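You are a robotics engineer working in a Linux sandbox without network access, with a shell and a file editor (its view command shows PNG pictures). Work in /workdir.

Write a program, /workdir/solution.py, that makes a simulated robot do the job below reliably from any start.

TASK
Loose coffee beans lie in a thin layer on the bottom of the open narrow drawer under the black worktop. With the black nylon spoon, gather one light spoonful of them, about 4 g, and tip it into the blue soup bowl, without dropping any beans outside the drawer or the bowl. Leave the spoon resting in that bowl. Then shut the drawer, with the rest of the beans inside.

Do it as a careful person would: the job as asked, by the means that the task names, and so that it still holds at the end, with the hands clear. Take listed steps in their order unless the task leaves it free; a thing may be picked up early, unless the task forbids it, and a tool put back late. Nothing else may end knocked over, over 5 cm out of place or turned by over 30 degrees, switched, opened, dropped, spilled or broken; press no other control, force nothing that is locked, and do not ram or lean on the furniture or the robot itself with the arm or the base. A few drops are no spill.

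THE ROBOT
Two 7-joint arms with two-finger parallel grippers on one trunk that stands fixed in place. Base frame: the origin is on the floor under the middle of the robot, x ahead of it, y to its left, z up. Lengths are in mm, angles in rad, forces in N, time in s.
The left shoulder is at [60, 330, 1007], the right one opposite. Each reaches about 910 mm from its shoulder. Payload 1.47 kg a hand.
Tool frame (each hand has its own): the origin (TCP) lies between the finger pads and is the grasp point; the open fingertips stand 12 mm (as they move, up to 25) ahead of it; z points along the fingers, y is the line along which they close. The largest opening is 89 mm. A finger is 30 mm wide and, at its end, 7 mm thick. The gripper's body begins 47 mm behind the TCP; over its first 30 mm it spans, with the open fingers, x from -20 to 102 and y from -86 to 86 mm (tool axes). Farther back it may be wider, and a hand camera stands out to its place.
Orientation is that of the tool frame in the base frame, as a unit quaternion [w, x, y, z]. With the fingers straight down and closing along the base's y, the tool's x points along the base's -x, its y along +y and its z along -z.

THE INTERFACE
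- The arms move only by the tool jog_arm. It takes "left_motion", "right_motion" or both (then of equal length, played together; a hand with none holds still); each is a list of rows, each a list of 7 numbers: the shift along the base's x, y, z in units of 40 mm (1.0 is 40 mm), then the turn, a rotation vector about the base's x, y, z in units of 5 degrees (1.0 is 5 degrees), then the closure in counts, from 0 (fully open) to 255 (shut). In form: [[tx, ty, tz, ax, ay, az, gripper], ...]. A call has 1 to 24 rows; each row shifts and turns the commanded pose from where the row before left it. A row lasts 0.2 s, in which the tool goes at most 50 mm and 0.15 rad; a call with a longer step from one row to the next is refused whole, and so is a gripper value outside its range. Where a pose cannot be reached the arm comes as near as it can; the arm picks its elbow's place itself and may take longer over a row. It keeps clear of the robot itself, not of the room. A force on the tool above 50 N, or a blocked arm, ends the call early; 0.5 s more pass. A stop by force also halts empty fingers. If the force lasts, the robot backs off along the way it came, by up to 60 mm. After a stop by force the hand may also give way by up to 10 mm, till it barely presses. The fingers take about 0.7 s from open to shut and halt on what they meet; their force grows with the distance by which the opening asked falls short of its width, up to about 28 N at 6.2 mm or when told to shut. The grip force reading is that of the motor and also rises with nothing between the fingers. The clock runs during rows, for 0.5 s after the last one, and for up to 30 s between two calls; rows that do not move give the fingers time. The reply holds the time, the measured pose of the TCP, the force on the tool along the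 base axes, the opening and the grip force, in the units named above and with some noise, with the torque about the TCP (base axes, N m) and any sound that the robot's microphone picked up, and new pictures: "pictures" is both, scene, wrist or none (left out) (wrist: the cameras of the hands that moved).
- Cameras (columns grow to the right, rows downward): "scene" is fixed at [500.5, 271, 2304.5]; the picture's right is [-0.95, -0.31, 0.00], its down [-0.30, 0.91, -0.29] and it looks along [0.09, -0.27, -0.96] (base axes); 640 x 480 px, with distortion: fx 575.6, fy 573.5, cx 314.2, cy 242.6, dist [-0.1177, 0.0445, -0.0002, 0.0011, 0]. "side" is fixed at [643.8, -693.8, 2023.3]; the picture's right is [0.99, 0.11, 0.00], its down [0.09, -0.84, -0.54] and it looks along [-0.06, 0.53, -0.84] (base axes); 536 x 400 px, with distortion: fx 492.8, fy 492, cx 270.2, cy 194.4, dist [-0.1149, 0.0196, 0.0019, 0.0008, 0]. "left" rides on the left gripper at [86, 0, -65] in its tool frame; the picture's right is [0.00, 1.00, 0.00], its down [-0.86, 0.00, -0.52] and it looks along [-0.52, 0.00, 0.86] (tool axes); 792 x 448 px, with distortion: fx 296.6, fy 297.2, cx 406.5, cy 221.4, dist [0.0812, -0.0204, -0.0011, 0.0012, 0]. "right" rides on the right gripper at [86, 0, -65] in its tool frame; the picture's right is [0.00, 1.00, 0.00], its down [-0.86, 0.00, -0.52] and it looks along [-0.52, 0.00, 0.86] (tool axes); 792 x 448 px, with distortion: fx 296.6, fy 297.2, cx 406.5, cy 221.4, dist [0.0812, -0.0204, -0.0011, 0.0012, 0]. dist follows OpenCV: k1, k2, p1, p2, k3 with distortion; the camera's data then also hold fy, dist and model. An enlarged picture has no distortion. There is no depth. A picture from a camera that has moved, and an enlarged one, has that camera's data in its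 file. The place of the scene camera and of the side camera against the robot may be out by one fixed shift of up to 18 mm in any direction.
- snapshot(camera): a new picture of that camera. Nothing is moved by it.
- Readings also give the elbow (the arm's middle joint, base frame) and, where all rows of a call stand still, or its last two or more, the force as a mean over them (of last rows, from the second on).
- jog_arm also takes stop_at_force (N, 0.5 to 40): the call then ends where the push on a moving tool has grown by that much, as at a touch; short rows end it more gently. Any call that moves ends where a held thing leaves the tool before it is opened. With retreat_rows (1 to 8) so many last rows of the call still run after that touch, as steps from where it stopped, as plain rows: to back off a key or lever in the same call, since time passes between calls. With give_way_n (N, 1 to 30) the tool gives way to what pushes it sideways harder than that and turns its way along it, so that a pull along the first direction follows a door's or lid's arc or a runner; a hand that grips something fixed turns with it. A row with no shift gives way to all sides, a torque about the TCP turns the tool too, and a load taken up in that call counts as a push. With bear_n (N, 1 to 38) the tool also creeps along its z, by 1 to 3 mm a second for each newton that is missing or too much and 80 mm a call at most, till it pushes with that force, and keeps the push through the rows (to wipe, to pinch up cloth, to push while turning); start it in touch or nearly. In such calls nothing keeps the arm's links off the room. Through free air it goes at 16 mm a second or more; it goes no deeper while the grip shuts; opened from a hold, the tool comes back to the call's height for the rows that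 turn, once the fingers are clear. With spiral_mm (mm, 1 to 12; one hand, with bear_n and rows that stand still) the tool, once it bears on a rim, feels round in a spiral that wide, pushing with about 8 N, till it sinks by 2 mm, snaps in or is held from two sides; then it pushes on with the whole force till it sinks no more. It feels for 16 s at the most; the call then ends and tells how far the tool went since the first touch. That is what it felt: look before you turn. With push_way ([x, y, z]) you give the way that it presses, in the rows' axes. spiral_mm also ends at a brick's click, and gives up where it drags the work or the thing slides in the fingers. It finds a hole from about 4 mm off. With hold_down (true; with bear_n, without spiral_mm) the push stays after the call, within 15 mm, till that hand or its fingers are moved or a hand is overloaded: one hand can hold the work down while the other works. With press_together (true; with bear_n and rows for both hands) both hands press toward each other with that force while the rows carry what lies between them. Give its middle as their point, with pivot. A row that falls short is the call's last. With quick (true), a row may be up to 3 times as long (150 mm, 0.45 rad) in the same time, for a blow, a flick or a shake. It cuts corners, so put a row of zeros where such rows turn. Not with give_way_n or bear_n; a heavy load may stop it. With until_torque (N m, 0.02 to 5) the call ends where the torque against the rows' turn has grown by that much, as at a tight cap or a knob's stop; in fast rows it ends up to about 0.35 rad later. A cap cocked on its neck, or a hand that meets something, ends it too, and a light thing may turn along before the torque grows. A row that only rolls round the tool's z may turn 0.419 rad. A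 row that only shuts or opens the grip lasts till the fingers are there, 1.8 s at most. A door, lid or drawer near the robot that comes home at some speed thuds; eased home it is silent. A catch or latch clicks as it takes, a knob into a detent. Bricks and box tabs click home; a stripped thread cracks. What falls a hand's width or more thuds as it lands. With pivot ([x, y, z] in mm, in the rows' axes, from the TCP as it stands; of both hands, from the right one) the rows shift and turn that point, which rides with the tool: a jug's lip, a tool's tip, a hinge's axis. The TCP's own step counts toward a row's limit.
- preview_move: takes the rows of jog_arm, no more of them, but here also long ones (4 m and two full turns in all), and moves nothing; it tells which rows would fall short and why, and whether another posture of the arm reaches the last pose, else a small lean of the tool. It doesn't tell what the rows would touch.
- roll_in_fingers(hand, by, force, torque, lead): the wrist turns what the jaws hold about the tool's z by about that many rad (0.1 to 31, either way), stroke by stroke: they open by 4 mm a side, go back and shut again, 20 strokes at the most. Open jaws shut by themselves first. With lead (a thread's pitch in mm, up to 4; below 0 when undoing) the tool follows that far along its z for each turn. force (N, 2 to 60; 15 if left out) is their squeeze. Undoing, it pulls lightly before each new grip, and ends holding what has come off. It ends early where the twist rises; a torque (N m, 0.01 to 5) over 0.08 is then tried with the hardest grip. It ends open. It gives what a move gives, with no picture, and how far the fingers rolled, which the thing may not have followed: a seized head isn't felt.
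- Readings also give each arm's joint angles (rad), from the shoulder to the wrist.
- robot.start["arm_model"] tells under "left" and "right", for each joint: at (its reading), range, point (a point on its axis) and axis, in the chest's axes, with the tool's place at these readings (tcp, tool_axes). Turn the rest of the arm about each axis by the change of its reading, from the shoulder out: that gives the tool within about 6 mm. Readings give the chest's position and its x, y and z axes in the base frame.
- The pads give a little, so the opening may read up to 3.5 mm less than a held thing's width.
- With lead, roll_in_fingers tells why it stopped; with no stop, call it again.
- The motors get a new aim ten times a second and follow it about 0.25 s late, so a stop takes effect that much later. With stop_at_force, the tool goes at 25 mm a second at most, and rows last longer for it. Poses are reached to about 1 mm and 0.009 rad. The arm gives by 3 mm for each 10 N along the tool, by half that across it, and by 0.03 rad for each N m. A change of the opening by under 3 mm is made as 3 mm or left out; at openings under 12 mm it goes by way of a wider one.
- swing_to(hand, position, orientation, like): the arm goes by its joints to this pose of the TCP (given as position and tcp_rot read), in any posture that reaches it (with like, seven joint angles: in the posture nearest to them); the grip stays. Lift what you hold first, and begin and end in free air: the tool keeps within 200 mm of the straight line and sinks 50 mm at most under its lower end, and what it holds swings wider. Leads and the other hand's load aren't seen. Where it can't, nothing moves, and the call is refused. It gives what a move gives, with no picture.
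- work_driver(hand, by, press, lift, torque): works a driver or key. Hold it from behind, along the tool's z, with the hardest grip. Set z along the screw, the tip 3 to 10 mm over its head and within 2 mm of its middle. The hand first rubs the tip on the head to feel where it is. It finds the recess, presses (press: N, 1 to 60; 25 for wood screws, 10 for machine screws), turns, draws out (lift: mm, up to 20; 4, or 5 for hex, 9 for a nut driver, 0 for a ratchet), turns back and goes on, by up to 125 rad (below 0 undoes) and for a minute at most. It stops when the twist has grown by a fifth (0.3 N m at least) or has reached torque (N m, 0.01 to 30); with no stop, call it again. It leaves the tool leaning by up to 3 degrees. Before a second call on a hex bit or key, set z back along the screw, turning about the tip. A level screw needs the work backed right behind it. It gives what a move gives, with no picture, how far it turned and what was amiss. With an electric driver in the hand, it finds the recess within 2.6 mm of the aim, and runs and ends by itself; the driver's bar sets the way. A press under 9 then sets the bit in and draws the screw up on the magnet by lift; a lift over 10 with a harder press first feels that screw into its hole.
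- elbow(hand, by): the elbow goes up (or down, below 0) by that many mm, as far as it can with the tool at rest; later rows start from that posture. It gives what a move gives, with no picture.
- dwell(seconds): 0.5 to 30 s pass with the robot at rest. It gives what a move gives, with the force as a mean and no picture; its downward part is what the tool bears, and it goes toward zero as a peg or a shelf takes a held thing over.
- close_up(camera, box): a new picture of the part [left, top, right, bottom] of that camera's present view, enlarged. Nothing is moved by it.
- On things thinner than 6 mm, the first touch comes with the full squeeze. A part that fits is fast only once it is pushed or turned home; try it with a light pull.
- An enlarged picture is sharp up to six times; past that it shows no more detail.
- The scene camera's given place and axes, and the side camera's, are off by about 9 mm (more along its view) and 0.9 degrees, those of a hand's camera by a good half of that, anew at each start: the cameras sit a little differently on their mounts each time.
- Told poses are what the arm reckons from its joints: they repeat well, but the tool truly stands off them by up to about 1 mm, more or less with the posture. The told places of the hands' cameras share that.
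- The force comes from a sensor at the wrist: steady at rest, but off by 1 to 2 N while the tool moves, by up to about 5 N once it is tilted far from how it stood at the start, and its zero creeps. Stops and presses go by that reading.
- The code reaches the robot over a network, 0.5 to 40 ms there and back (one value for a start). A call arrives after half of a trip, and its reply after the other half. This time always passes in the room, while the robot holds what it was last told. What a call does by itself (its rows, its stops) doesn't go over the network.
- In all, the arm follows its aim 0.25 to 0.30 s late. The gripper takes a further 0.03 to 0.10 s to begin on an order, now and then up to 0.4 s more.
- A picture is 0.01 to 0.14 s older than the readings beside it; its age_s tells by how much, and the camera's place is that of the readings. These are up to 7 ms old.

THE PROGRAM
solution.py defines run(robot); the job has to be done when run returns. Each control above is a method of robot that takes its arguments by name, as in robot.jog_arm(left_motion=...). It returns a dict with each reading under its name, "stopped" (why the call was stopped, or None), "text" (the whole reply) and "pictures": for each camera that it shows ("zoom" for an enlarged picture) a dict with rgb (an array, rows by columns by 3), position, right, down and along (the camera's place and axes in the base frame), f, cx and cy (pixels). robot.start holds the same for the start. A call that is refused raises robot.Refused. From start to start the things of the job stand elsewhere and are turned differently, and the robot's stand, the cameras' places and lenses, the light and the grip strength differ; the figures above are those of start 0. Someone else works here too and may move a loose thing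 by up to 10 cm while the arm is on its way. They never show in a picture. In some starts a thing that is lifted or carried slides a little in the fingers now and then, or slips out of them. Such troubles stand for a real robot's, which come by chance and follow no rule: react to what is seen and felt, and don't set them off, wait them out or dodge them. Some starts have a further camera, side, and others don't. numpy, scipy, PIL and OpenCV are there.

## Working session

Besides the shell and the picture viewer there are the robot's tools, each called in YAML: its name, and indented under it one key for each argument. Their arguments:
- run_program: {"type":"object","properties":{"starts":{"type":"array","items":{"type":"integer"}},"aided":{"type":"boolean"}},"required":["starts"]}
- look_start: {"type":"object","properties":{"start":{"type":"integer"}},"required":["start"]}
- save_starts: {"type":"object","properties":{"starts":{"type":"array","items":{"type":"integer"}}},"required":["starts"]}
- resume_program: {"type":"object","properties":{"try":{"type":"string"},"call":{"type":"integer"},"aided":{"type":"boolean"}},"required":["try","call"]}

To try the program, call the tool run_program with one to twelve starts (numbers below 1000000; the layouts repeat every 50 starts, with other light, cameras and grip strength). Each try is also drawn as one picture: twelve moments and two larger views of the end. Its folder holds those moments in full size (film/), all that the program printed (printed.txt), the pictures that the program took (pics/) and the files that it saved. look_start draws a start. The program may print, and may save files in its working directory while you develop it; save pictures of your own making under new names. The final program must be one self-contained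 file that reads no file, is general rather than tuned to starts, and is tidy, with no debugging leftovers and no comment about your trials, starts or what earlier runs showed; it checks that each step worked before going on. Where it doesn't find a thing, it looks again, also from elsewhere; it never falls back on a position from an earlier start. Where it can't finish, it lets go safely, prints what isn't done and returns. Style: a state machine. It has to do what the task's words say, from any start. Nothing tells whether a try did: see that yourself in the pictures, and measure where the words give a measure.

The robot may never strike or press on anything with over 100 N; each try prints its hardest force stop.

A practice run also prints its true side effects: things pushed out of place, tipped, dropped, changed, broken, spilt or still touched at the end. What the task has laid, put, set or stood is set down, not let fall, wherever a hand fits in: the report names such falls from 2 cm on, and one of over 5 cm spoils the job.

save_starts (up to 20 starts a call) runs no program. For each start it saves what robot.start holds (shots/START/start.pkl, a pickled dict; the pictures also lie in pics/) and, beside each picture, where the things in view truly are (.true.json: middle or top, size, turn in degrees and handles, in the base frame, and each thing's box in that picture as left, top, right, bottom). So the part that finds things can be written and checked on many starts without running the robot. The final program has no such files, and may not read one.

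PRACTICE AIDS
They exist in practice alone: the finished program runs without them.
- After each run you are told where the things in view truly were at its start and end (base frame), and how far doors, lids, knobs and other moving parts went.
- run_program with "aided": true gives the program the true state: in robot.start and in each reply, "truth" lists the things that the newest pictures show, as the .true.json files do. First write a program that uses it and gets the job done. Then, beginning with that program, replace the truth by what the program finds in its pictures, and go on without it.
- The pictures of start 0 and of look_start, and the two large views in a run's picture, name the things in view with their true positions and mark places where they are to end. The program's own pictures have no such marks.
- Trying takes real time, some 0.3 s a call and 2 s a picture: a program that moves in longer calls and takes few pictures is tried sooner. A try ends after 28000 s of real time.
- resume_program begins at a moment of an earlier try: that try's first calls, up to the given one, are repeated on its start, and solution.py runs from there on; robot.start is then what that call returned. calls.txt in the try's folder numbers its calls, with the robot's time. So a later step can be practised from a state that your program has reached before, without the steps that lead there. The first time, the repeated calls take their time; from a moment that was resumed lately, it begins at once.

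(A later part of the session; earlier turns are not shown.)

```bash
cd /workdir && ls && ls dev src runs && wc -l src/*.py && cat src/j_job.py
```

```text
dev
pics
runs
shots
solution.py
src
start0
summ.py
dev:
base.py
build.py
crop.py
e1.py
e10.py
e2.py
e3.py
e4.py
e5.py
e6.py
e7.py
e8.py
e9.py
ed.py
g_room_with_rake.py
kin.py
lg.sh
loads.py
m1.py
m2.py
m3.py
m4.py
mont.py
off.py
patch.py
rect.py
s6.py
seq.py
t1.py
t2.py
t3.py
t4.py
t5.py
t6.py
t7.py
t8.py
tail.py
truth.py
x1.py
x2.py
x3.py
x4.py

runs:
002_start0
003_start6
004_start6
005_start6
006_start6
007_start6
008_start6
009_start6
010_start6
011_start6
012_start0
012_start1
012_start11
012_start12
012_start13
012_start15
012_start16
012_start19
012_start2
012_start5
012_start8
012_start9
014_start12
015_start12
015_start6
016_start0
016_start1
016_start12
016_start13
016_start2
016_start3
016_start4
016_start5
016_start6
016_start8
018_start6
019_start4
020_start54
020_start57
021_start53
021_start56
021_start61

src:
a_geometry.py
b_view.py
c_drawer.py
d_calib.py
e_things.py
f_arm.py
g_room.py
j_job.py
  116 src/a_geometry.py
   84 src/b_view.py
   58 src/c_drawer.py
   50 src/d_calib.py
  184 src/e_things.py
  150 src/f_arm.py
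  207 src/g_room.py
  471 src/j_job.py
 1320 total
class Job:
    """The state machine. Each state is a method that returns the next state, or None at the end."""

    MOST_VISITS = 14
    WORKTOP_AREA = ((0, 520), (-140, 800))
    CARRY_Z = WORKTOP_Z + 92.0
    CARRY_PITCH = 4.0           # beans run off the dish's rear when it leans back
    SCOOP_PITCH = 28.0
    SCOOP_STARTS = ((-165, 32), (-165, -32), (-100, 32), (-100, -32))
    TIP, LAY, SHUT = "tip the beans into the bowl", "leave the spoon in the bowl", "shut the drawer"

    def __init__(self, robot):
        self.robot = robot
        self.hand = Hand(robot, "left")
        self.arm = Kinematics(robot.start, "left")
        self.room = self.planner = None
        self.drawer_view = None
        self.views = []         # the newest views of the worktop
        self.spoon = None       # its pose where it was last seen lying
        self.held = None        # the tool's pose in the frame of the spoon, while that is held
        self.tried = []         # grips that did not work
        self.scoops = 0
        self.stroke = 24.0      # how far the spoon is pushed along the drawer's bottom
        self.loaded = False
        self.heaps_judged = 0
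        self.shed_pitch = 0.0
        self.to_do = [self.TIP, self.LAY, self.SHUT]

    def run(self):
        state, visits = self.park, Counter()
        while state is not None:
            visits[state.__name__] += 1
            try:
                if visits[state.__name__] > self.MOST_VISITS:
                    raise Trouble(f"no success after many tries to {state.__name__.replace('_', ' ')}")
                state = state()
            except SpoonLost:
                state = self.recover
            except (Trouble, self.robot.Refused) as reason:
                state = self.give_up(reason)

    # ---- moving and looking

    def go(self, goal, **options):
        stopped = self.hand.move(goal, **options)
        if stopped:
            raise Trouble(stopped)

    def travel(self, goal):
        """Swings the empty hand to a pose in free air, by way of a high one if things are in between."""
        def clear(a, b):
            poses = self.arm.poses(np.linspace(a, b, 20))
            gaps = self.room.clearance(poses, hand_spheres(FULL_OPENING))
            heights = [pose.p[2] for pose in poses]
            return gaps.min() >= min(gaps[0], gaps[-1], 45) - 5 and min(heights) >= min(heights[0], heights[-1]) - 15

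        joints, reached = self.arm.solve([goal])
        if not reached[0]:
            raise Trouble("a pose is out of reach")
        if not clear(self.hand.read("joint angles"), joints[0]):
            outward = self.planner.outward((goal.p + self.hand.aim.p) / 2)
            high = Pose.at(self.arm.shoulder + 500 * outward + 220 * Z, heading(outward)) @ pinch(0, 30)
            self.swing(high, self.arm.solve([high])[0][0])
        self.swing(goal, joints[0])

    def swing(self, goal, joints):
        """A long swing is made in parts, so that it keeps to the way that was checked."""
        start = self.hand.read("joint angles")
        postures = np.linspace(start, joints, int(np.abs(joints - start).max() / 1.3) + 2)[1:]
        for pose, posture in zip(self.arm.poses(postures)[:-1] + [goal], postures):
            stopped = self.hand.swing(pose, posture)
            if stopped:
                raise Trouble(stopped)

    def look_at(self, target, height=320.0, twist=0.0):
        """A view of the target from as nearly above it as the arm can get."""
        outward = self.planner.outward(target)
        distance = (target - self.arm.shoulder) @ outward
        tools = []
        for most in range(730, 440, -40):
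            camera = target - max(distance - most, 0) * outward + height * Z
            along = unit(target - camera)
            right = unit(np.cross(along, turn(Z, twist) @ outward))
            axes = np.column_stack([right, np.cross(along, right), along]) @ CAMERA_AXES
            tools.append(Pose(camera - axes @ CAMERA_PLACE, axes))
        fine = self.planner.usable(tools, FULL_OPENING, 40.0)
        if not fine.any():
            raise Trouble("no place to look from")
        self.travel(tools[fine.argmax()])
        self.hand.wait()
        return self.hand.look()

    def fixed_views(self):
        return [View(self.robot.snapshot(camera=name)["pictures"][name])
                for name in ("scene", "side") if name in self.robot.start["pictures"]]

    def worktop(self, x, y):
        return self.room.kitchen([x, y, WORKTOP_Z])

    def bowl_moved(self, view):
        """Updates the bowl's place if the view shows it, and tells whether it has changed."""
        before, bowl = self.room.bowl, find_bowl(view, self.room.kitchen)
        if bowl is not None:
            self.room.bowl = bowl
        return bowl is not None and (before is None or np.linalg.norm(bowl - before) > 8)

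    # ---- finding things

    def park(self):
        """Takes the right hand out of the way."""
        other = Hand(self.robot, "right")
        shoulder = Kinematics(self.robot.start, "right").shoulder
        stopped = other.move(Pose(shoulder + [220, -210, 260], turn(Z, -60) @ other.aim.r), speed=160)
        if stopped and other.pose.p[1] > shoulder[1]:
            raise Trouble(stopped)
        return self.find_drawer

    def find_drawer(self):
        def guesses():
            yield from sorted((spot_drawer(view) for view in self.fixed_views()), key=lambda guess: -guess[1])
            for y in (-100, 150):
                yield spot_drawer(self.look_at(np.array([430.0, y, DRAWER_WALL_Z]), 520.0, 50.0))

        for rough, score in guesses():
            self.room = Room(rough @ Pose(USUAL_OPENING * X), -USUAL_OPENING)
            self.planner = Planner(self.arm, self.room)
            if score < 0.55:
                continue
            target = rough([150, 0, DRAWER_WALL_Z])
            self.drawer_view = self.look_at(target, 350.0, wrap(rough.yaw - heading(self.planner.outward(target))))
            drawer = measure_drawer(self.drawer_view, spot_drawer(self.drawer_view)[0] @ Pose(15 * X))
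            if drawer is not None:
                self.room.kitchen = drawer @ Pose(USUAL_OPENING * X)
                return self.survey
        raise Trouble("the open drawer was not found")

    def survey(self):
        """Looks over the worktop, which also shows how the camera sits on the hand."""
        self.views = [self.look_at(self.worktop(x, y), height, twist) for x, y, height, twist in
                      ((130, 80, 320, -20), (110, 320, 280, 45), (210, 400, 340, 0))]
        self.hand.mount = calibrate(self.views, self.room.kitchen)
        for view in self.views + [self.drawer_view]:
            view.camera = view.camera @ self.hand.mount
        self.planner.choose_pen(self.drawer_view)
        drawer = measure_drawer(self.drawer_view, self.room.kitchen @ Pose(self.room.drawer_x * X))
        kitchen = drawer and (measure_worktop(self.views, drawer)
                              or measure_worktop([self.look_at(self.worktop(20, 400))], drawer))
        if kitchen is None:
            raise Trouble("the drawer and the worktop's edge could not be measured")
        self.room.kitchen, self.room.drawer_x = kitchen, kitchen.inverse()(drawer.p)[0]
        return self.find_bowl

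    def find_bowl(self):
        def views():
            yield from self.views
            for view in self.fixed_views():
                guess = find_bowl(view, self.room.kitchen)
                if guess is not None:
                    yield self.look_at(guess, 280.0)
            for y in (0, 200, 400):
                yield self.look_at(self.worktop(130, y))

        if any(self.bowl_moved(view) for view in views()):
            return self.find_spoon
        raise Trouble("the blue bowl was not found")

    def find_spoon(self):
        def search(view):
            return find_spoon(view, self.room.kitchen, WORKTOP_Z + SPOON_HEIGHT, self.WORKTOP_AREA)

        def guesses():
            yield from sorted(map(search, self.views), key=lambda fit: -fit.whole)[:1]
            yield from (Fit(fit.pose, min(fit.whole, 0.5)) for fit in map(search, self.fixed_views()))
            for x, y in ((210, 400), (60, 250), (60, 600), (330, 450), (180, 720), (200, 0)):
                yield search(self.look_at(self.worktop(x, y)))

        for fit in guesses():
            for twist in (0, 40):
                if 0.3 < fit.whole < 0.6:
                    fit = search(self.look_at(fit.pose(-X * SPOON_LENGTH / 2), 290.0, twist))
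            if fit.whole >= 0.6:
                self.spoon, self.views = fit.pose, []
                return self.take_spoon if self.planner.can_use([fit.pose])[0] else self.shift_spoon
        raise Trouble("the spoon was not found on the worktop")

    def look_again(self):
        """Takes a new view of where the spoon should lie."""
        self.hand.set_opening(FULL_OPENING)
        self.views = [self.look_at(self.spoon(-X * SPOON_LENGTH / 2), 300.0)]
        self.bowl_moved(self.views[0])
        return self.find_spoon

    # ---- picking up the spoon

    def come_down(self, way):
        """Brings the fingertips down to the worktop for a grip or rake, checking that nothing has moved."""
        hand = self.hand
        self.travel(self.planner.approach(self.spoon @ way.before))
        for near in (False, True):
            view = hand.look()
            fit = fit_spoon(view, self.spoon, LYING_MOVES)
            if self.bowl_moved(view) or fit.visible < 0.42:
                if near:
                    self.back_off()
                return False
            self.spoon = fit.pose
            tool = fit.pose @ way.before
            hand.order_opening(way.opening)
            self.go(tool.shifted(7 * Z) if near else backed(tool, Planner.NEAR), speed=50 if near else 110)

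        shortening = -fingertip_shortening(way.opening) * tool.r[2, 2]
        touch_z = tool.p[2] - FINGERTIP_GAP - shortening
        for _ in range(2):
            if hand.aim.p[2] > touch_z + 2.5:
                hand.feel((touch_z - 3.5 - hand.aim.p[2]) * Z, 3.5, 1.0)
        if hand.aim.p[2] > touch_z + 3.5:
            self.back_off()
            return False
        hand.follow([hand.aim.shifted((max(touch_z - 1.5 - hand.aim.p[2], 0) + shortening + FINGERTIP_GAP) * Z)])
        return True

    def pick(self, grip):
        """Shuts on the handle and lifts the spoon a little. Returns whether that worked."""
        if self.come_down(grip):
            self.hand.shut_gently()
            if abs(self.hand.opening - handle_width(grip.from_tip)) < 4:
                self.held = grip.held
                self.spoon = self.carried
                self.carry(self.spoon.shifted(Planner.LIFT * Z), speed=25)
                return True
            self.let_go()
        self.tried.append(grip)
        return False

    def let_go(self):
        self.held = None
        self.hand.set_opening(Grip.opening)
        self.back_off()

    def back_off(self):
        approach = self.planner.approach(self.hand.aim)
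        self.hand.move(backed(self.hand.aim, 20.0).shifted(14 * Z), speed=60)
        self.hand.move(approach)

    def carry(self, spoon, speed=110.0, spin=24.0):
        """Moves the held spoon to this pose."""
        self.check_hold(self.hand.move(spoon @ self.held, speed, spin, about=self.held.inverse()))

    def check_hold(self, stopped=None):
        if self.hand.opening < 4:
            raise SpoonLost()
        if stopped:
            raise Trouble(stopped)

    @property
    def carried(self):
        return self.hand.aim @ self.held.inverse()

    def shift_spoon(self):
        """Brings the spoon nearer to lying so that it can be taken like a pen."""
        places = self.planner.resting_places()
        way = self.planner.best_shift(self.spoon, places, self.tried)
        if way is None:
            raise Trouble("the spoon lies out of reach")
        if isinstance(way, Rake):
            self.rake(way)
        elif self.pick(way):
            self.lay_elsewhere(way, places)
        return self.look_again

    def rake(self, rake):
        if self.come_down(rake):
            tools = rake.stroke(self.spoon)[0]
            rise = self.hand.aim.p[2] - tools[0].p[2] + 0.4
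            self.hand.follow([tool.shifted(rise * Z) for tool in tools[1:]], stop_at_force=10)
            self.hand.follow([self.hand.aim.shifted(8 * unit(tools[-2].p - tools[-1].p) + 8 * Z)])
            self.back_off()

    def lay_elsewhere(self, grip, places):
        ways = (way for _, way in self.planner.carries(self.spoon, grip, places))
        way = next(filter(self.hand.can_follow, ways), None)
        if way is None:
            self.tried.append(grip)
        else:
            self.check_hold(self.hand.move(way[-1], about=grip.held.inverse() @ Pose(-X * SPOON_LENGTH / 2)))
        self.carry(self.carried.shifted((0.5 - Planner.LIFT) * Z), speed=15)
        self.spoon = self.carried
        self.let_go()

    def take_spoon(self):
        if not self.pick(self.planner.pen):
            return self.look_again
        self.look_at_dish()
        self.carry(self.carried.shifted((self.CARRY_Z - self.carried.p[2]) * Z), speed=70)
        return self.go_to_drawer if self.TIP in self.to_do else self.go_to_bowl

    def look_at_dish(self):
        """Sees how the held spoon now sits in the fingers, and returns the areas of the beans on it."""
        picture = self.robot.start["pictures"]["left"]
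        half = 0.62 * picture["f"]
        view = self.hand.look([picture["cx"] - half, 0, picture["cx"] + half, picture["cy"] + 0.1 * picture["f"]])
        self.check_hold()
        spoon = fit_held_spoon(view, view.tool @ self.held.inverse(), self.loaded)
        self.held = spoon.inverse() @ view.tool
        return bean_areas(view, spoon)

    # ---- the beans

    def in_kitchen(self, x, y, z, pitch=CARRY_PITCH):
        return self.room.kitchen @ Pose.at([x, y, z], 0, pitch)

    def go_to_drawer(self):
        """Takes the spoon along the worktop and then out over the drawer."""
        corner = self.room.kitchen([50, 70, self.CARRY_Z])
        self.carry(Pose.at(corner, heading(self.planner.outward(corner))) @ Pose(X * SPOON_LENGTH / 2))
        self.carry(self.in_kitchen(-40, 0, self.CARRY_Z))
        self.look_at_dish()
        self.carry(self.in_kitchen(-120, 0, 850, 12))
        return self.scoop

    def scoop(self):
        """Slides the tip down into the layer and along the bottom, then levels the spoon as it rises."""
        start, lane = self.SCOOP_STARTS[self.scoops % len(self.SCOOP_STARTS)]
        end, pitch = start + 30 + self.stroke, self.SCOOP_PITCH
        keys = np.array([[start - 10, 30, pitch], [start, 15, pitch], [start + 30, -2, pitch], [end, -2, pitch],
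                         [end + 16, 3, 14], [end + 20, 30, 8], [min(end + 20, -35), 70, self.CARRY_PITCH]])
        rows = np.cumsum([0, 3, 6, self.stroke / 6, 8, 7, 6])
        steps = np.linspace(0, rows[-1], int(rows[-1]) + 1)
        path = np.transpose([np.interp(steps, rows, column) for column in keys.T])
        spoons = [self.in_kitchen(x, lane, DRAWER_FLOOR_Z + z, tilt) for x, z, tilt in path]
        self.carry(spoons[0])
        for part in (spoons[1:int(rows[3]) + 1], spoons[int(rows[3]) + 1:]):
            self.check_hold(self.hand.follow([spoon @ self.held for spoon in part]))
        self.loaded, self.shed_pitch = True, 8.0
        self.scoops += 1
        return self.judge_heap

    def judge_heap(self):
        """Measures the heap over the drawer, with the dark worktop behind it."""
        self.carry(self.in_kitchen(-28, 0, WORKTOP_Z + 40), 50, 10)
        excess = heap_grams(self.look_at_dish()[0]) - WANTED_GRAMS
        self.heaps_judged += 1
        if abs(excess) < 0.4 + 0.08 * self.heaps_judged:
            self.carry(self.in_kitchen(-28, 0, self.CARRY_Z), 45, 10)
            return self.go_to_bowl
        if excess > 0:
            self.shed_pitch = min(self.shed_pitch + 3 + 3 * excess, 40)
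            return self.shed
        self.stroke = min(self.stroke - 4 * excess, 55)
        self.carry(self.in_kitchen(-70, 0, 830, 8), 70)
        return self.scoop

    def shed(self):
        """Lets some beans roll off the tip, low over the layer."""
        self.carry(self.in_kitchen(-60, 0, 825, 6), 70)
        self.carry(self.in_kitchen(-100, 0, 785, self.shed_pitch), 50, 10)
        self.carry(self.in_kitchen(-60, 0, 825), 50, 12)
        return self.judge_heap

    def at_bowl(self, beyond, z, pitch=CARRY_PITCH, roll=0.0):
        """The spoon pointing away from the shoulder, its tip so far beyond the bowl's middle."""
        outward = self.planner.outward(self.room.bowl)
        return Pose.at(self.room.bowl * [1, 1, 0] + beyond * outward + z * Z, heading(outward), pitch, roll)

    def go_to_bowl(self):
        """Carries the spoon over the bowl and makes sure that the bowl is still there."""
        def views():
            yield self.hand.look()
            self.carry(self.at_bowl(-60, self.CARRY_Z + 110), 45, 10)
            yield self.hand.look()
            yield from self.fixed_views()

        self.carry(self.at_bowl(0, self.CARRY_Z), 45, 10)
        for count, view in enumerate(views()):
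            if find_bowl(view, self.room.kitchen) is not None:
                if self.bowl_moved(view) or count:
                    return self.go_to_bowl
                return self.tip if self.TIP in self.to_do else self.lay_spoon
        raise Trouble("the bowl is no longer to be seen")

    def tip(self):
        """Lowers the dish under the rim and rolls it over to the side that has more room."""
        self.look_at_dish()
        lowered = self.at_bowl(5, BOWL_RIM_Z - 6, 16)
        self.carry(lowered, 35, 10)

        def rolling(roll):
            return [lowered @ Pose(r=turn(X, angle)) @ self.held for angle in np.linspace(0, roll, 7)[1:]]

        for roll in sorted((65, -65), key=lambda roll: -min(self.room.clearance(rolling(roll), hand_spheres(20)[8:]).min(), 30)):
            if self.hand.can_follow(rolling(roll)):
                self.carry(lowered @ Pose(r=turn(X, roll)), 70, 22)
                self.carry(lowered)
                self.loaded = False
                if self.look_at_dish()[1] < 100:
                    self.to_do.remove(self.TIP)
                    return self.lay_spoon
        raise Trouble("the beans stay on the spoon")

    def lay_spoon(self):
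        """Lets go with the handle on the rim and the dish as low in the bowl as the arm reaches."""
        rim = self.at_bowl(2 - BOWL_RADIUS, BOWL_RIM_Z + 9, 0)
        for pitch in range(24, 7, -2):
            laid = rim @ Pose(r=turn(Y, pitch)) @ Pose((150 - 0.7 * pitch) * X)
            if self.hand.can_follow([laid.shifted(12 * Z) @ self.held, laid @ self.held]):
                break
        self.carry(laid.shifted(12 * Z), 50)
        self.carry(laid, 12)
        self.let_go()
        return self.check_spoon

    def check_spoon(self):
        self.hand.set_opening(FULL_OPENING)
        for twist in (0, 35):
            view = self.look_at(self.at_bowl(-40, BOWL_RIM_Z).p, 260.0, twist)
            self.bowl_moved(view)
            if fit_spoon(view, self.at_bowl(46, BOWL_BOTTOM_Z + 3, 25), LYING_MOVES, (3.0, 1.0, 0.25)).visible > 0.25:
                self.to_do.remove(self.LAY)
                return self.shut_drawer
        self.views = [view]
        return self.find_spoon

    # ---- the drawer

    def pushing(self, x):
        """The tool with its shut fingertips at this x, beside the knob; it levels out towards the worktop."""
        axes = turn(Z, -22) @ pinch(0, np.interp(x, [-300, -60], [30, 72])).r
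        tips = grid([-15, 15], [-7, 7], [25]).reshape(-1, 3) @ axes.T
        return self.room.kitchen @ Pose([x, 65, 815] - tips[tips[:, 0].argmax()], axes)

    def shut_drawer(self):
        face = self.room.drawer_x - PANEL_DEPTH
        self.travel(self.pushing(face - 25).shifted(260 * Z))
        self.hand.order_opening(0.0)
        self.go(self.pushing(face - 25))
        stopped = self.hand.follow([self.pushing(x) for x in np.arange(face - 20, -50, 4.5)], stop_at_force=40)
        if stopped:
            raise Trouble(stopped)
        return self.ease_home

    def ease_home(self):
        """Pushes the last stretch slowly, and harder only where the drawer halts short of the cabinet's front."""
        inward = self.room.kitchen.r[:, 0]

        def gap():
            return (self.pushing(PANEL_SHUT_X).p - self.hand.pose.p) @ inward

        for force in (8, 16, 28, 38):
            if self.hand.feel((max(gap(), 0) + 14) * inward, force, 1.8) and gap() < 4 and force > 8:
                self.to_do.remove(self.SHUT)
                self.go(self.hand.aim.shifted(-150 * inward + 40 * Z))
                return None
        raise Trouble("the drawer does not go home")

    # ---- when something goes wrong

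    def recover(self):
        log("LOST", self.room.kitchen.inverse()(self.carried.p), self.hand.reading["stopped"])
        self.hand.look()
        self.spoon, self.held = self.carried, None
        self.spoon = Pose.at(self.spoon.p * [1, 1, 0] + (WORKTOP_Z + SPOON_HEIGHT) * Z, self.spoon.yaw)
        self.hand.move(self.hand.aim.shifted(max(1080 - self.hand.aim.p[2], 0) * Z - 60 * self.planner.outward(self.hand.aim.p)))
        return self.look_again

    def give_up(self, reason):
        print("Not done:", ", ".join(self.to_do) + ".", "Reason:", reason)
        return None


def run(robot):
    Job(robot).run()
```

```bash
cd /workdir && cat src/f_arm.py src/g_room.py
```

```text
class Kinematics:
    """One arm's joints, for many postures at a time."""

    RELAXED = np.array([0.0, 0.3, 0.0, 1.3, 0.0, 0.8, 0.0])
    STRETCHED_ELBOW = 0.65
    STIFFNESS = np.array([0.02, 0.06, 0.2, 0.0, 0.1, 0.02, 0.02])

    def __init__(self, start, side):
        model = start["arm_model"][side]
        chest = Pose(start["chest position"], np.transpose(start["chest axes"]))
        self.zero = np.array(model["at"])
        self.low, self.high = np.transpose(model["range"]) + [[0.2], [-0.2]]
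        self.points = chest(model["point"])
        self.axes = unit(model["axis"]) @ chest.r.T
        self.tool = chest @ Pose(model["tcp"], Rotation.from_matrix(np.transpose(model["tool_axes"])).as_matrix())
        self.shoulder = self.points[0]

    def forward(self, joints):
        """The tool's places and axes, and each joint's point and axis."""
        spin, shift = np.tile(np.eye(3), (len(joints), 1, 1)), np.zeros((len(joints), 3))
        points, axes = [], []
        for point, axis, angles in zip(self.points, self.axes, (joints - self.zero).T):
            points.append(spin @ point + shift)
            axes.append(spin @ axis)
            spin = spin @ Rotation.from_rotvec(angles[:, None] * axis).as_matrix()
            shift = points[-1] - spin @ point
        return spin @ self.tool.p + shift, spin @ self.tool.r, np.stack(points, 1), np.stack(axes, 1)

    def poses(self, joints):
        return [Pose(p, r) for p, r in zip(*self.forward(joints)[:2])]

    def solve(self, poses, seed=None, rounds=45):
        """Joint angles for each pose, and which poses are reached with some room to spare."""
        places, spins = np.array([pose.p for pose in poses]), np.array([pose.r for pose in poses])
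        if seed is None:
            wrists = places - 270 * spins[:, :, 2] - self.shoulder
            seed = np.tile(self.RELAXED, (len(poses), 1))
            seed[:, 0] = np.arctan2(wrists[:, 1], wrists[:, 0]) * self.axes[0, 2]
        joints = np.broadcast_to(seed, (len(poses), 7))
        for left in range(rounds, -1, -1):
            place, spin, points, axes = self.forward(joints)
            error = np.hstack([(places - place) / 300, Rotation.from_matrix(spins @ spin.swapaxes(1, 2)).as_rotvec()])
            size = np.linalg.norm(error, axis=1)
            columns = np.concatenate([np.cross(axes, place[:, None] - points) / 300, axes], 2)
            damping = (1e-4 + 0.02 * np.minimum(size, 1))[:, None, None] * np.eye(6)
            inverse = columns @ np.linalg.inv(columns.swapaxes(1, 2) @ columns + damping)
            relax = (self.RELAXED - joints) * self.STIFFNESS * (left > 8)
            step = relax + np.einsum("nij,nj->ni", inverse, error - np.einsum("nij,ni->nj", columns, relax))
            step /= np.maximum(2 * np.abs(step).max(1, keepdims=True), 1)
            joints = np.clip(joints + step, self.low, self.high)
        return joints, (size < 0.003) & (joints[:, 3] > self.STRETCHED_ELBOW)


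class Hand:
    """Moves one hand and keeps track of the pose that it was last told."""

    ROW_SECONDS = 0.2
    MOST_ROWS = 24

    def __init__(self, robot, side):
        self.robot, self.side = robot, side
        self.reading = robot.start
        self.aim = self.pose
        self.closure = 0
        self.mount = Pose()

    def read(self, name):
        return np.array(self.reading[f"{self.side}_{name}"], float)

    @property
    def pose(self):
        return Pose(self.read("position"), Rotation.from_quat(np.roll(self.read("tcp_rot"), -1)).as_matrix())

    @property
    def opening(self):
        return float(self.read("opening"))

    def rows(self, poses):
        steps = [a.step_to(b) for a, b in zip([self.aim] + poses, poses)]
        return [[*(shift / 40).tolist(), *(np.degrees(spin) / 5).tolist(), self.closure] for shift, spin in steps]

    def can_follow(self, poses):
        reply = self.robot.preview_move(**{f"{self.side}_motion": self.rows(poses)})
        return "would fall short" not in reply["text"]

    def follow(self, poses, **options):
        """Plays one row for each pose. Returns why it was stopped, or None."""
        for first in range(0, len(poses), self.MOST_ROWS):
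            part = poses[first:first + self.MOST_ROWS]
            self.reading = self.robot.jog_arm(**{f"{self.side}_motion": self.rows(part)}, **options)
            shift, spin = self.pose.step_to(part[-1])
            short = np.linalg.norm(shift) > 8 or np.linalg.norm(spin) > 0.06
            if self.reading["stopped"] or short:
                self.aim = self.pose
                return self.reading["stopped"] or "the arm fell short"
            self.aim = part[-1]
        return None

    def move(self, goal, speed=130.0, spin=26.0, about=Pose()):
        """Eases to the goal; the origin of `about`, a frame on the tool, goes in a straight line."""
        start, goal, back = self.aim @ about, goal @ about, about.inverse()
        angle = np.linalg.norm(start.step_to(goal)[1])
        length = np.linalg.norm(goal.p - start.p) + angle * np.linalg.norm(about.p)
        rows = max(length / speed, np.degrees(angle) / spin) / self.ROW_SECONDS + 1
        legs = int(np.ceil(rows / self.MOST_ROWS))
        shares = np.linspace(0, 1, int(np.ceil(rows / legs)) + 1)[1:]
        for leg in range(legs):
            stopped = self.follow([start.towards(goal, (leg + u * u * (3 - 2 * u)) / legs) @ back for u in shares])
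            if stopped:
                return stopped
        return None

    def feel(self, way, force, step=5.0):
        """Goes slowly along this vector. Returns whether something stopped it with this force."""
        shares = np.linspace(0, 1, int(np.ceil(np.linalg.norm(way) / step)) + 1)[1:]
        return self.follow([self.aim.shifted(share * way) for share in shares], stop_at_force=force) is not None

    def swing(self, goal, joints):
        self.reading = self.robot.swing_to(hand=self.side, position=goal.p.tolist(), like=joints.tolist(),
                                           orientation=np.roll(Rotation.from_matrix(goal.r).as_quat(), 1).tolist())
        self.aim = self.pose if self.reading["stopped"] else goal
        return self.reading["stopped"]

    def order_opening(self, opening):
        """The fingers go to this opening during the next move."""
        self.closure = int(round(255 * (1 - opening / FULL_OPENING)))

    def set_opening(self, opening):
        self.order_opening(opening)
        self.follow([self.aim])

    def shut_gently(self):
        closures = [*range(self.closure, 255, 18)[1:], 255, 255]
        self.reading = self.robot.jog_arm(**{f"{self.side}_motion": [[0] * 6 + [closure] for closure in closures]})
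        self.closure = 255

    def wait(self, seconds=0.5):
        self.reading = self.robot.dwell(seconds=seconds)

    def look(self, box=None):
        """A view from the hand's camera, enlarged to the box if one is given."""
        if box is None:
            picture = self.robot.snapshot(camera=self.side)["pictures"][self.side]
        else:
            picture = self.robot.close_up(camera=self.side, box=[int(edge) for edge in box])["pictures"]["zoom"]
        view = View(picture, self.pose, self.opening)
        view.camera = view.camera @ self.mount
        return view


def hand_spheres(opening):
    """Spheres [x, y, z, radius] round the gripper, its camera and the wrist, in the tool's frame."""
    half = opening / 2
    fingers = [[x, side * y, z, radius] for side in (1, -1) for x, y, z, radius in
               ((-7, half + 4, 15, 11), (7, half + 4, 15, 11), (0, half + 12, -12, 18), (0, half + 20, -42, 22),
                (0, 25, -92, 45))]
    return np.array(fingers + [[86, 0, -72, 34], [55, 0, -112, 28], [0, 0, -145, 52], [0, 0, -205, 58],
                               [0, 0, -290, 105]], float)


SPOON_SPHERES = np.array([[-25, 0, -4, 25], [-50, 0, -4, 25]] + [[-x, 0, -4, 9] for x in range(85, 200, 18)], float)


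class Room:
    """Where the kitchen, the drawer and the bowl are, and what must be kept clear of."""

    # The tall things at the back and the stove, in the kitchen's frame. Each stands round a line:
    # x and y of its one end, x and y of its other end, its radius and its top.
    KEEP_OUT = np.array([[368, -111, 368, 80, 48, 1180],
                         [470, 60, 560, -80, 80, 1320],
                         [388, 256, 640, 90, 45, 1030],
                         [520, 640, 520, 900, 100, 975],
                         [100, -380, 600, -380, 205, 1000]], float)

    def __init__(self, kitchen, drawer_x):
        self.kitchen = kitchen
        self.drawer_x = drawer_x
        self.bowl = None

    def clearance(self, poses, spheres):
        """For each pose, the least gap between its spheres and what stands on the worktop."""
        things = self.KEEP_OUT
        if self.bowl is not None:
            x, y, z = self.kitchen.inverse()(self.bowl)
            things = np.vstack([things, [x, y, x, y, BOWL_RADIUS, z]])
        points = self.kitchen.inverse()(np.array([pose(spheres[:, :3]) for pose in poses]))[:, :, None]
        ways, offsets = things[:, 2:4] - things[:, :2], points[..., :2] - things[:, :2]
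        shares = np.clip((offsets * ways).sum(-1) / np.maximum((ways * ways).sum(1), 1), 0, 1)
        beside = np.linalg.norm(offsets - shares[..., None] * ways, axis=-1) - things[:, 4]
        above = points[..., 2] - things[:, 5]
        gaps = np.where((beside > 0) & (above > 0), np.hypot(beside, above), np.maximum(beside, above))
        return (gaps - spheres[:, 3:]).min((1, 2))


def pinch(from_tip, lean, twist=0.0):
    """The tool in the frame of a lying spoon, with shut fingertips just clear of the worktop.

    The fingers point towards the dish by `lean` from upright, turned by `twist` about the vertical."""
    axes = turn(Y, -lean) @ np.diag([1.0, -1.0, -1.0])
    lowest_corner = [-np.interp(lean, [0, 15, 30, 45], [15, 12, 4, 0]), 0, FINGERTIP_GAP - SPOON_HEIGHT]
    return Pose.at([-from_tip, 0, 0], twist) @ Pose(lowest_corner - axes @ FINGER_CORNER, axes)


def backed(tool, by):
    return tool.shifted(-by * tool.r[:, 2])


def fingertip_shortening(opening):
    return max(opening - 14.0, 0.0) ** 2 / 430.0


class Grip:
    """A way to take the lying spoon. With a skew, the shutting fingers turn the spoon into line."""

    opening = 38.0

    def __init__(self, from_tip, lean, reverse=0.0, skew=0.0):
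        self.from_tip, self.lean, self.reverse, self.skew = from_tip, lean, reverse, skew
        self.before = pinch(from_tip, lean, reverse + skew)
        self.held = pinch(from_tip, lean, reverse)
        self.cost = 12 * abs(skew) + 4 * lean + abs(from_tip - 125)


class Rake:
    """A way to push one end of the lying spoon round the other with shut fingertips."""

    opening = 0.0
    SLACK = 4.0     # the part of the arc before the fingertips meet the spoon

    def __init__(self, angle, from_tip, twist):
        self.angle = angle
        self.pivot, beside = (DISH_MIDDLE, 24) if from_tip > DISH_LENGTH else (-165 * X, -44)
        self.before = pinch(from_tip, 52.0, twist).shifted(np.sign(angle) * beside * Y)

    def stroke(self, spoon):
        """The tool's poses along the arc, and the spoon's."""
        tool = spoon @ self.before
        angles = np.linspace(0, self.angle + np.sign(self.angle) * self.SLACK, 25)
        spoons = [spoon @ turned_about(self.pivot, Z, angle) for angle in angles]
        return [tool.shifted(turned(self.before(FINGER_CORNER)) - tool(FINGER_CORNER)) for turned in spoons], spoons


PEN_GRIPS = [Grip(PEN_FROM_TIP - nearer, 50.0) for nearer in range(0, 21, 4)]
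SHIFT_GRIPS = sorted((Grip(*values) for values in itertools.product(
    (105, 125, 150, 175), (0, 15, 25, 35, 45, 55), (0, 180), (0, -14, 14))), key=lambda grip: grip.cost)


class Planner:
    """Chooses grips and ways that the arm reaches and that keep clear of things."""

    LIFT = 10.0
    NEAR = 45.0
    NOT_READY = 2000.0      # the cost of a place from which the spoon has to be moved once more

    def __init__(self, arm, room):
        self.arm, self.room = arm, room
        self.pen = PEN_GRIPS[0]

    def choose_pen(self, view):
        """Takes the longest pen grip in which this hand camera still sees a heap on the dish's tip."""
        in_sight = (grip for grip in PEN_GRIPS if view.pixels((view.tool @ grip.held.inverse())(28 * X))[1] > 0)
        self.pen = next(in_sight, PEN_GRIPS[-1])

    def usable(self, tools, opening, gap=8.0):
        return self.arm.solve(tools)[1] & (self.room.clearance(tools, hand_spheres(opening)) > gap)

    def outward(self, point):
        return unit((point - self.arm.shoulder) * [1, 1, 0])

    def approach(self, tool):
        """The pose in free air from which the hand comes down to this one."""
        return backed(tool, 90.0).shifted(55 * Z - 60 * self.outward(tool.p))

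    def can_come(self, tools, opening):
        return (self.usable(tools, opening) & self.usable([backed(tool, self.NEAR) for tool in tools], opening)
                & self.usable([self.approach(tool) for tool in tools], FULL_OPENING, 25.0))

    def on_worktop(self, spoons, margin):
        return np.array([self.room.kitchen.inverse()(spoon([[-20, 0, 0], [-160, 0, 0]]))[:, 0].min() > margin
                         for spoon in spoons])

    def can_use(self, spoons, spare=0.0):
        """For each spoon, whether it can be taken like a pen and lifted straight up."""
        tools = [(spoon @ self.pen.held).shifted(spare * self.outward(spoon.p)) for spoon in spoons]
        return (self.can_come(tools, self.pen.opening + spare)
                & self.usable([tool.shifted(90 * Z) for tool in tools], 20.0, 10.0 + spare)
                & (self.room.clearance(spoons, SPOON_SPHERES) > 5.0 + spare))

    def resting_places(self):
        """Poses for the spoon on the free worktop, each with a cost that is low where the pen grip works."""
        places = grid((50, 70, 100, 150, 200), range(200, 700, 70), range(-180, 180, 15)).reshape(-1, 3)
        middles = np.array([self.room.kitchen @ Pose.at([x, y, WORKTOP_Z + SPOON_HEIGHT], yaw) for x, y, yaw in places])
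        spoons = np.array([middle @ Pose(X * SPOON_LENGTH / 2) for middle in middles])
        free = (self.room.clearance(spoons, SPOON_SPHERES) > 35) & self.on_worktop(spoons, 25.0)
        middles, spoons = middles[free], spoons[free]
        askew = np.array([abs(wrap(middle.yaw - heading(self.outward(middle.p)))) for middle in middles])
        far = np.array([np.linalg.norm(middle.p - self.arm.shoulder) for middle in middles])
        ready = self.can_use(spoons)
        cramped = 300 * ~self.can_use(spoons, 20.0) + 200 * ~self.on_worktop(spoons, 50.0)
        return spoons, askew + np.where(ready, cramped, self.NOT_READY + 6 * askew + 4 * (far - far.min()))

    def carries(self, spoon, grip, places):
        """The best low ways to carry the spoon to a better place, each as its cost and tool poses."""
        spoons, costs = places
        middle = Pose(-X * SPOON_LENGTH / 2)
        start = spoon @ middle
        goals = [goal @ middle for goal in spoons]
        lengths = np.array([np.linalg.norm(goal.p - start.p) + abs(wrap(goal.yaw - start.yaw)) for goal in goals])
        fine = self.usable([goal @ grip.held for goal in spoons], 40.0, 20.0) & (lengths + abs(grip.skew) > 15)
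        costs = costs + 0.7 * lengths
        chosen = [k for k in np.argsort(costs) if fine[k]][:40]
        if not chosen:
            return []
        joints = self.arm.solve([spoon @ grip.held])[0]
        least = min(self.room.clearance([spoon], SPOON_SPHERES)[0] - 1, 12.0)
        fine, ways = True, []
        for share in np.linspace(0, 1, 11):
            carried = [start.towards(goals[k], share).shifted(self.LIFT * Z) @ middle.inverse() for k in chosen]
            ways.append([pose @ grip.held for pose in carried])
            joints, reached = self.arm.solve(ways[-1], joints, 14)
            fine = (fine & reached & (self.room.clearance(ways[-1], hand_spheres(20.0)) > 8)
                    & (self.room.clearance(carried, SPOON_SPHERES) > least))
        return [(costs[k], list(way)) for k, way, good in zip(chosen, zip(*ways), fine) if good]

    def best_rake(self, spoon):
        """The rake that makes the spoon point most nearly away from the shoulder, or None."""
        twist = wrap(heading(self.outward(spoon(DISH_MIDDLE))) - spoon.yaw)
        angles = [whole - np.sign(whole) * rest for rest in np.arange(0, min(abs(twist) - 25, 101), 20)
                  for whole in (twist, twist - np.sign(twist) * 360) if abs(whole) - rest < 200]
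        least = min(self.room.clearance([spoon], SPOON_SPHERES)[0] - 5, 12.0)
        for angle, from_tip, aside in itertools.product(angles, (168, 140, 40), (0, -30, 30)):
            rake = Rake(angle, from_tip, twist + aside)
            tools, spoons = rake.stroke(spoon)
            if (self.room.clearance(spoons, SPOON_SPHERES).min() > least and self.on_worktop(spoons, 10.0).all()
                    and self.can_come(tools[::6], 10.0).all()):
                return rake
        return None

    def best_shift(self, spoon, places, tried):
        """The grip or rake that best brings the spoon to where the pen grip works, or None."""
        grips = [grip for grip in SHIFT_GRIPS if grip not in tried]
        turned = [spoon @ grip.before @ grip.held.inverse() for grip in grips]
        free = (self.room.clearance(turned, SPOON_SPHERES) > 4) & self.on_worktop(turned, 20.0)
        fine = self.can_come([spoon @ grip.before for grip in grips], Grip.opening) & (free | [not g.skew for g in grips])
        best, best_cost, judged = None, np.inf, set()
        for grip, held_spoon in itertools.compress(zip(grips, turned), fine):
            kind = grip.from_tip, grip.lean, grip.reverse
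            if grip.cost + 150 > best_cost:
                break
            if kind not in judged:
                judged.add(kind)
                ways = self.carries(held_spoon, grip, places)
                if ways and ways[0][0] + grip.cost < best_cost:
                    best, best_cost = grip, ways[0][0] + grip.cost
        return best if best_cost < self.NOT_READY else self.best_rake(spoon) or best
```

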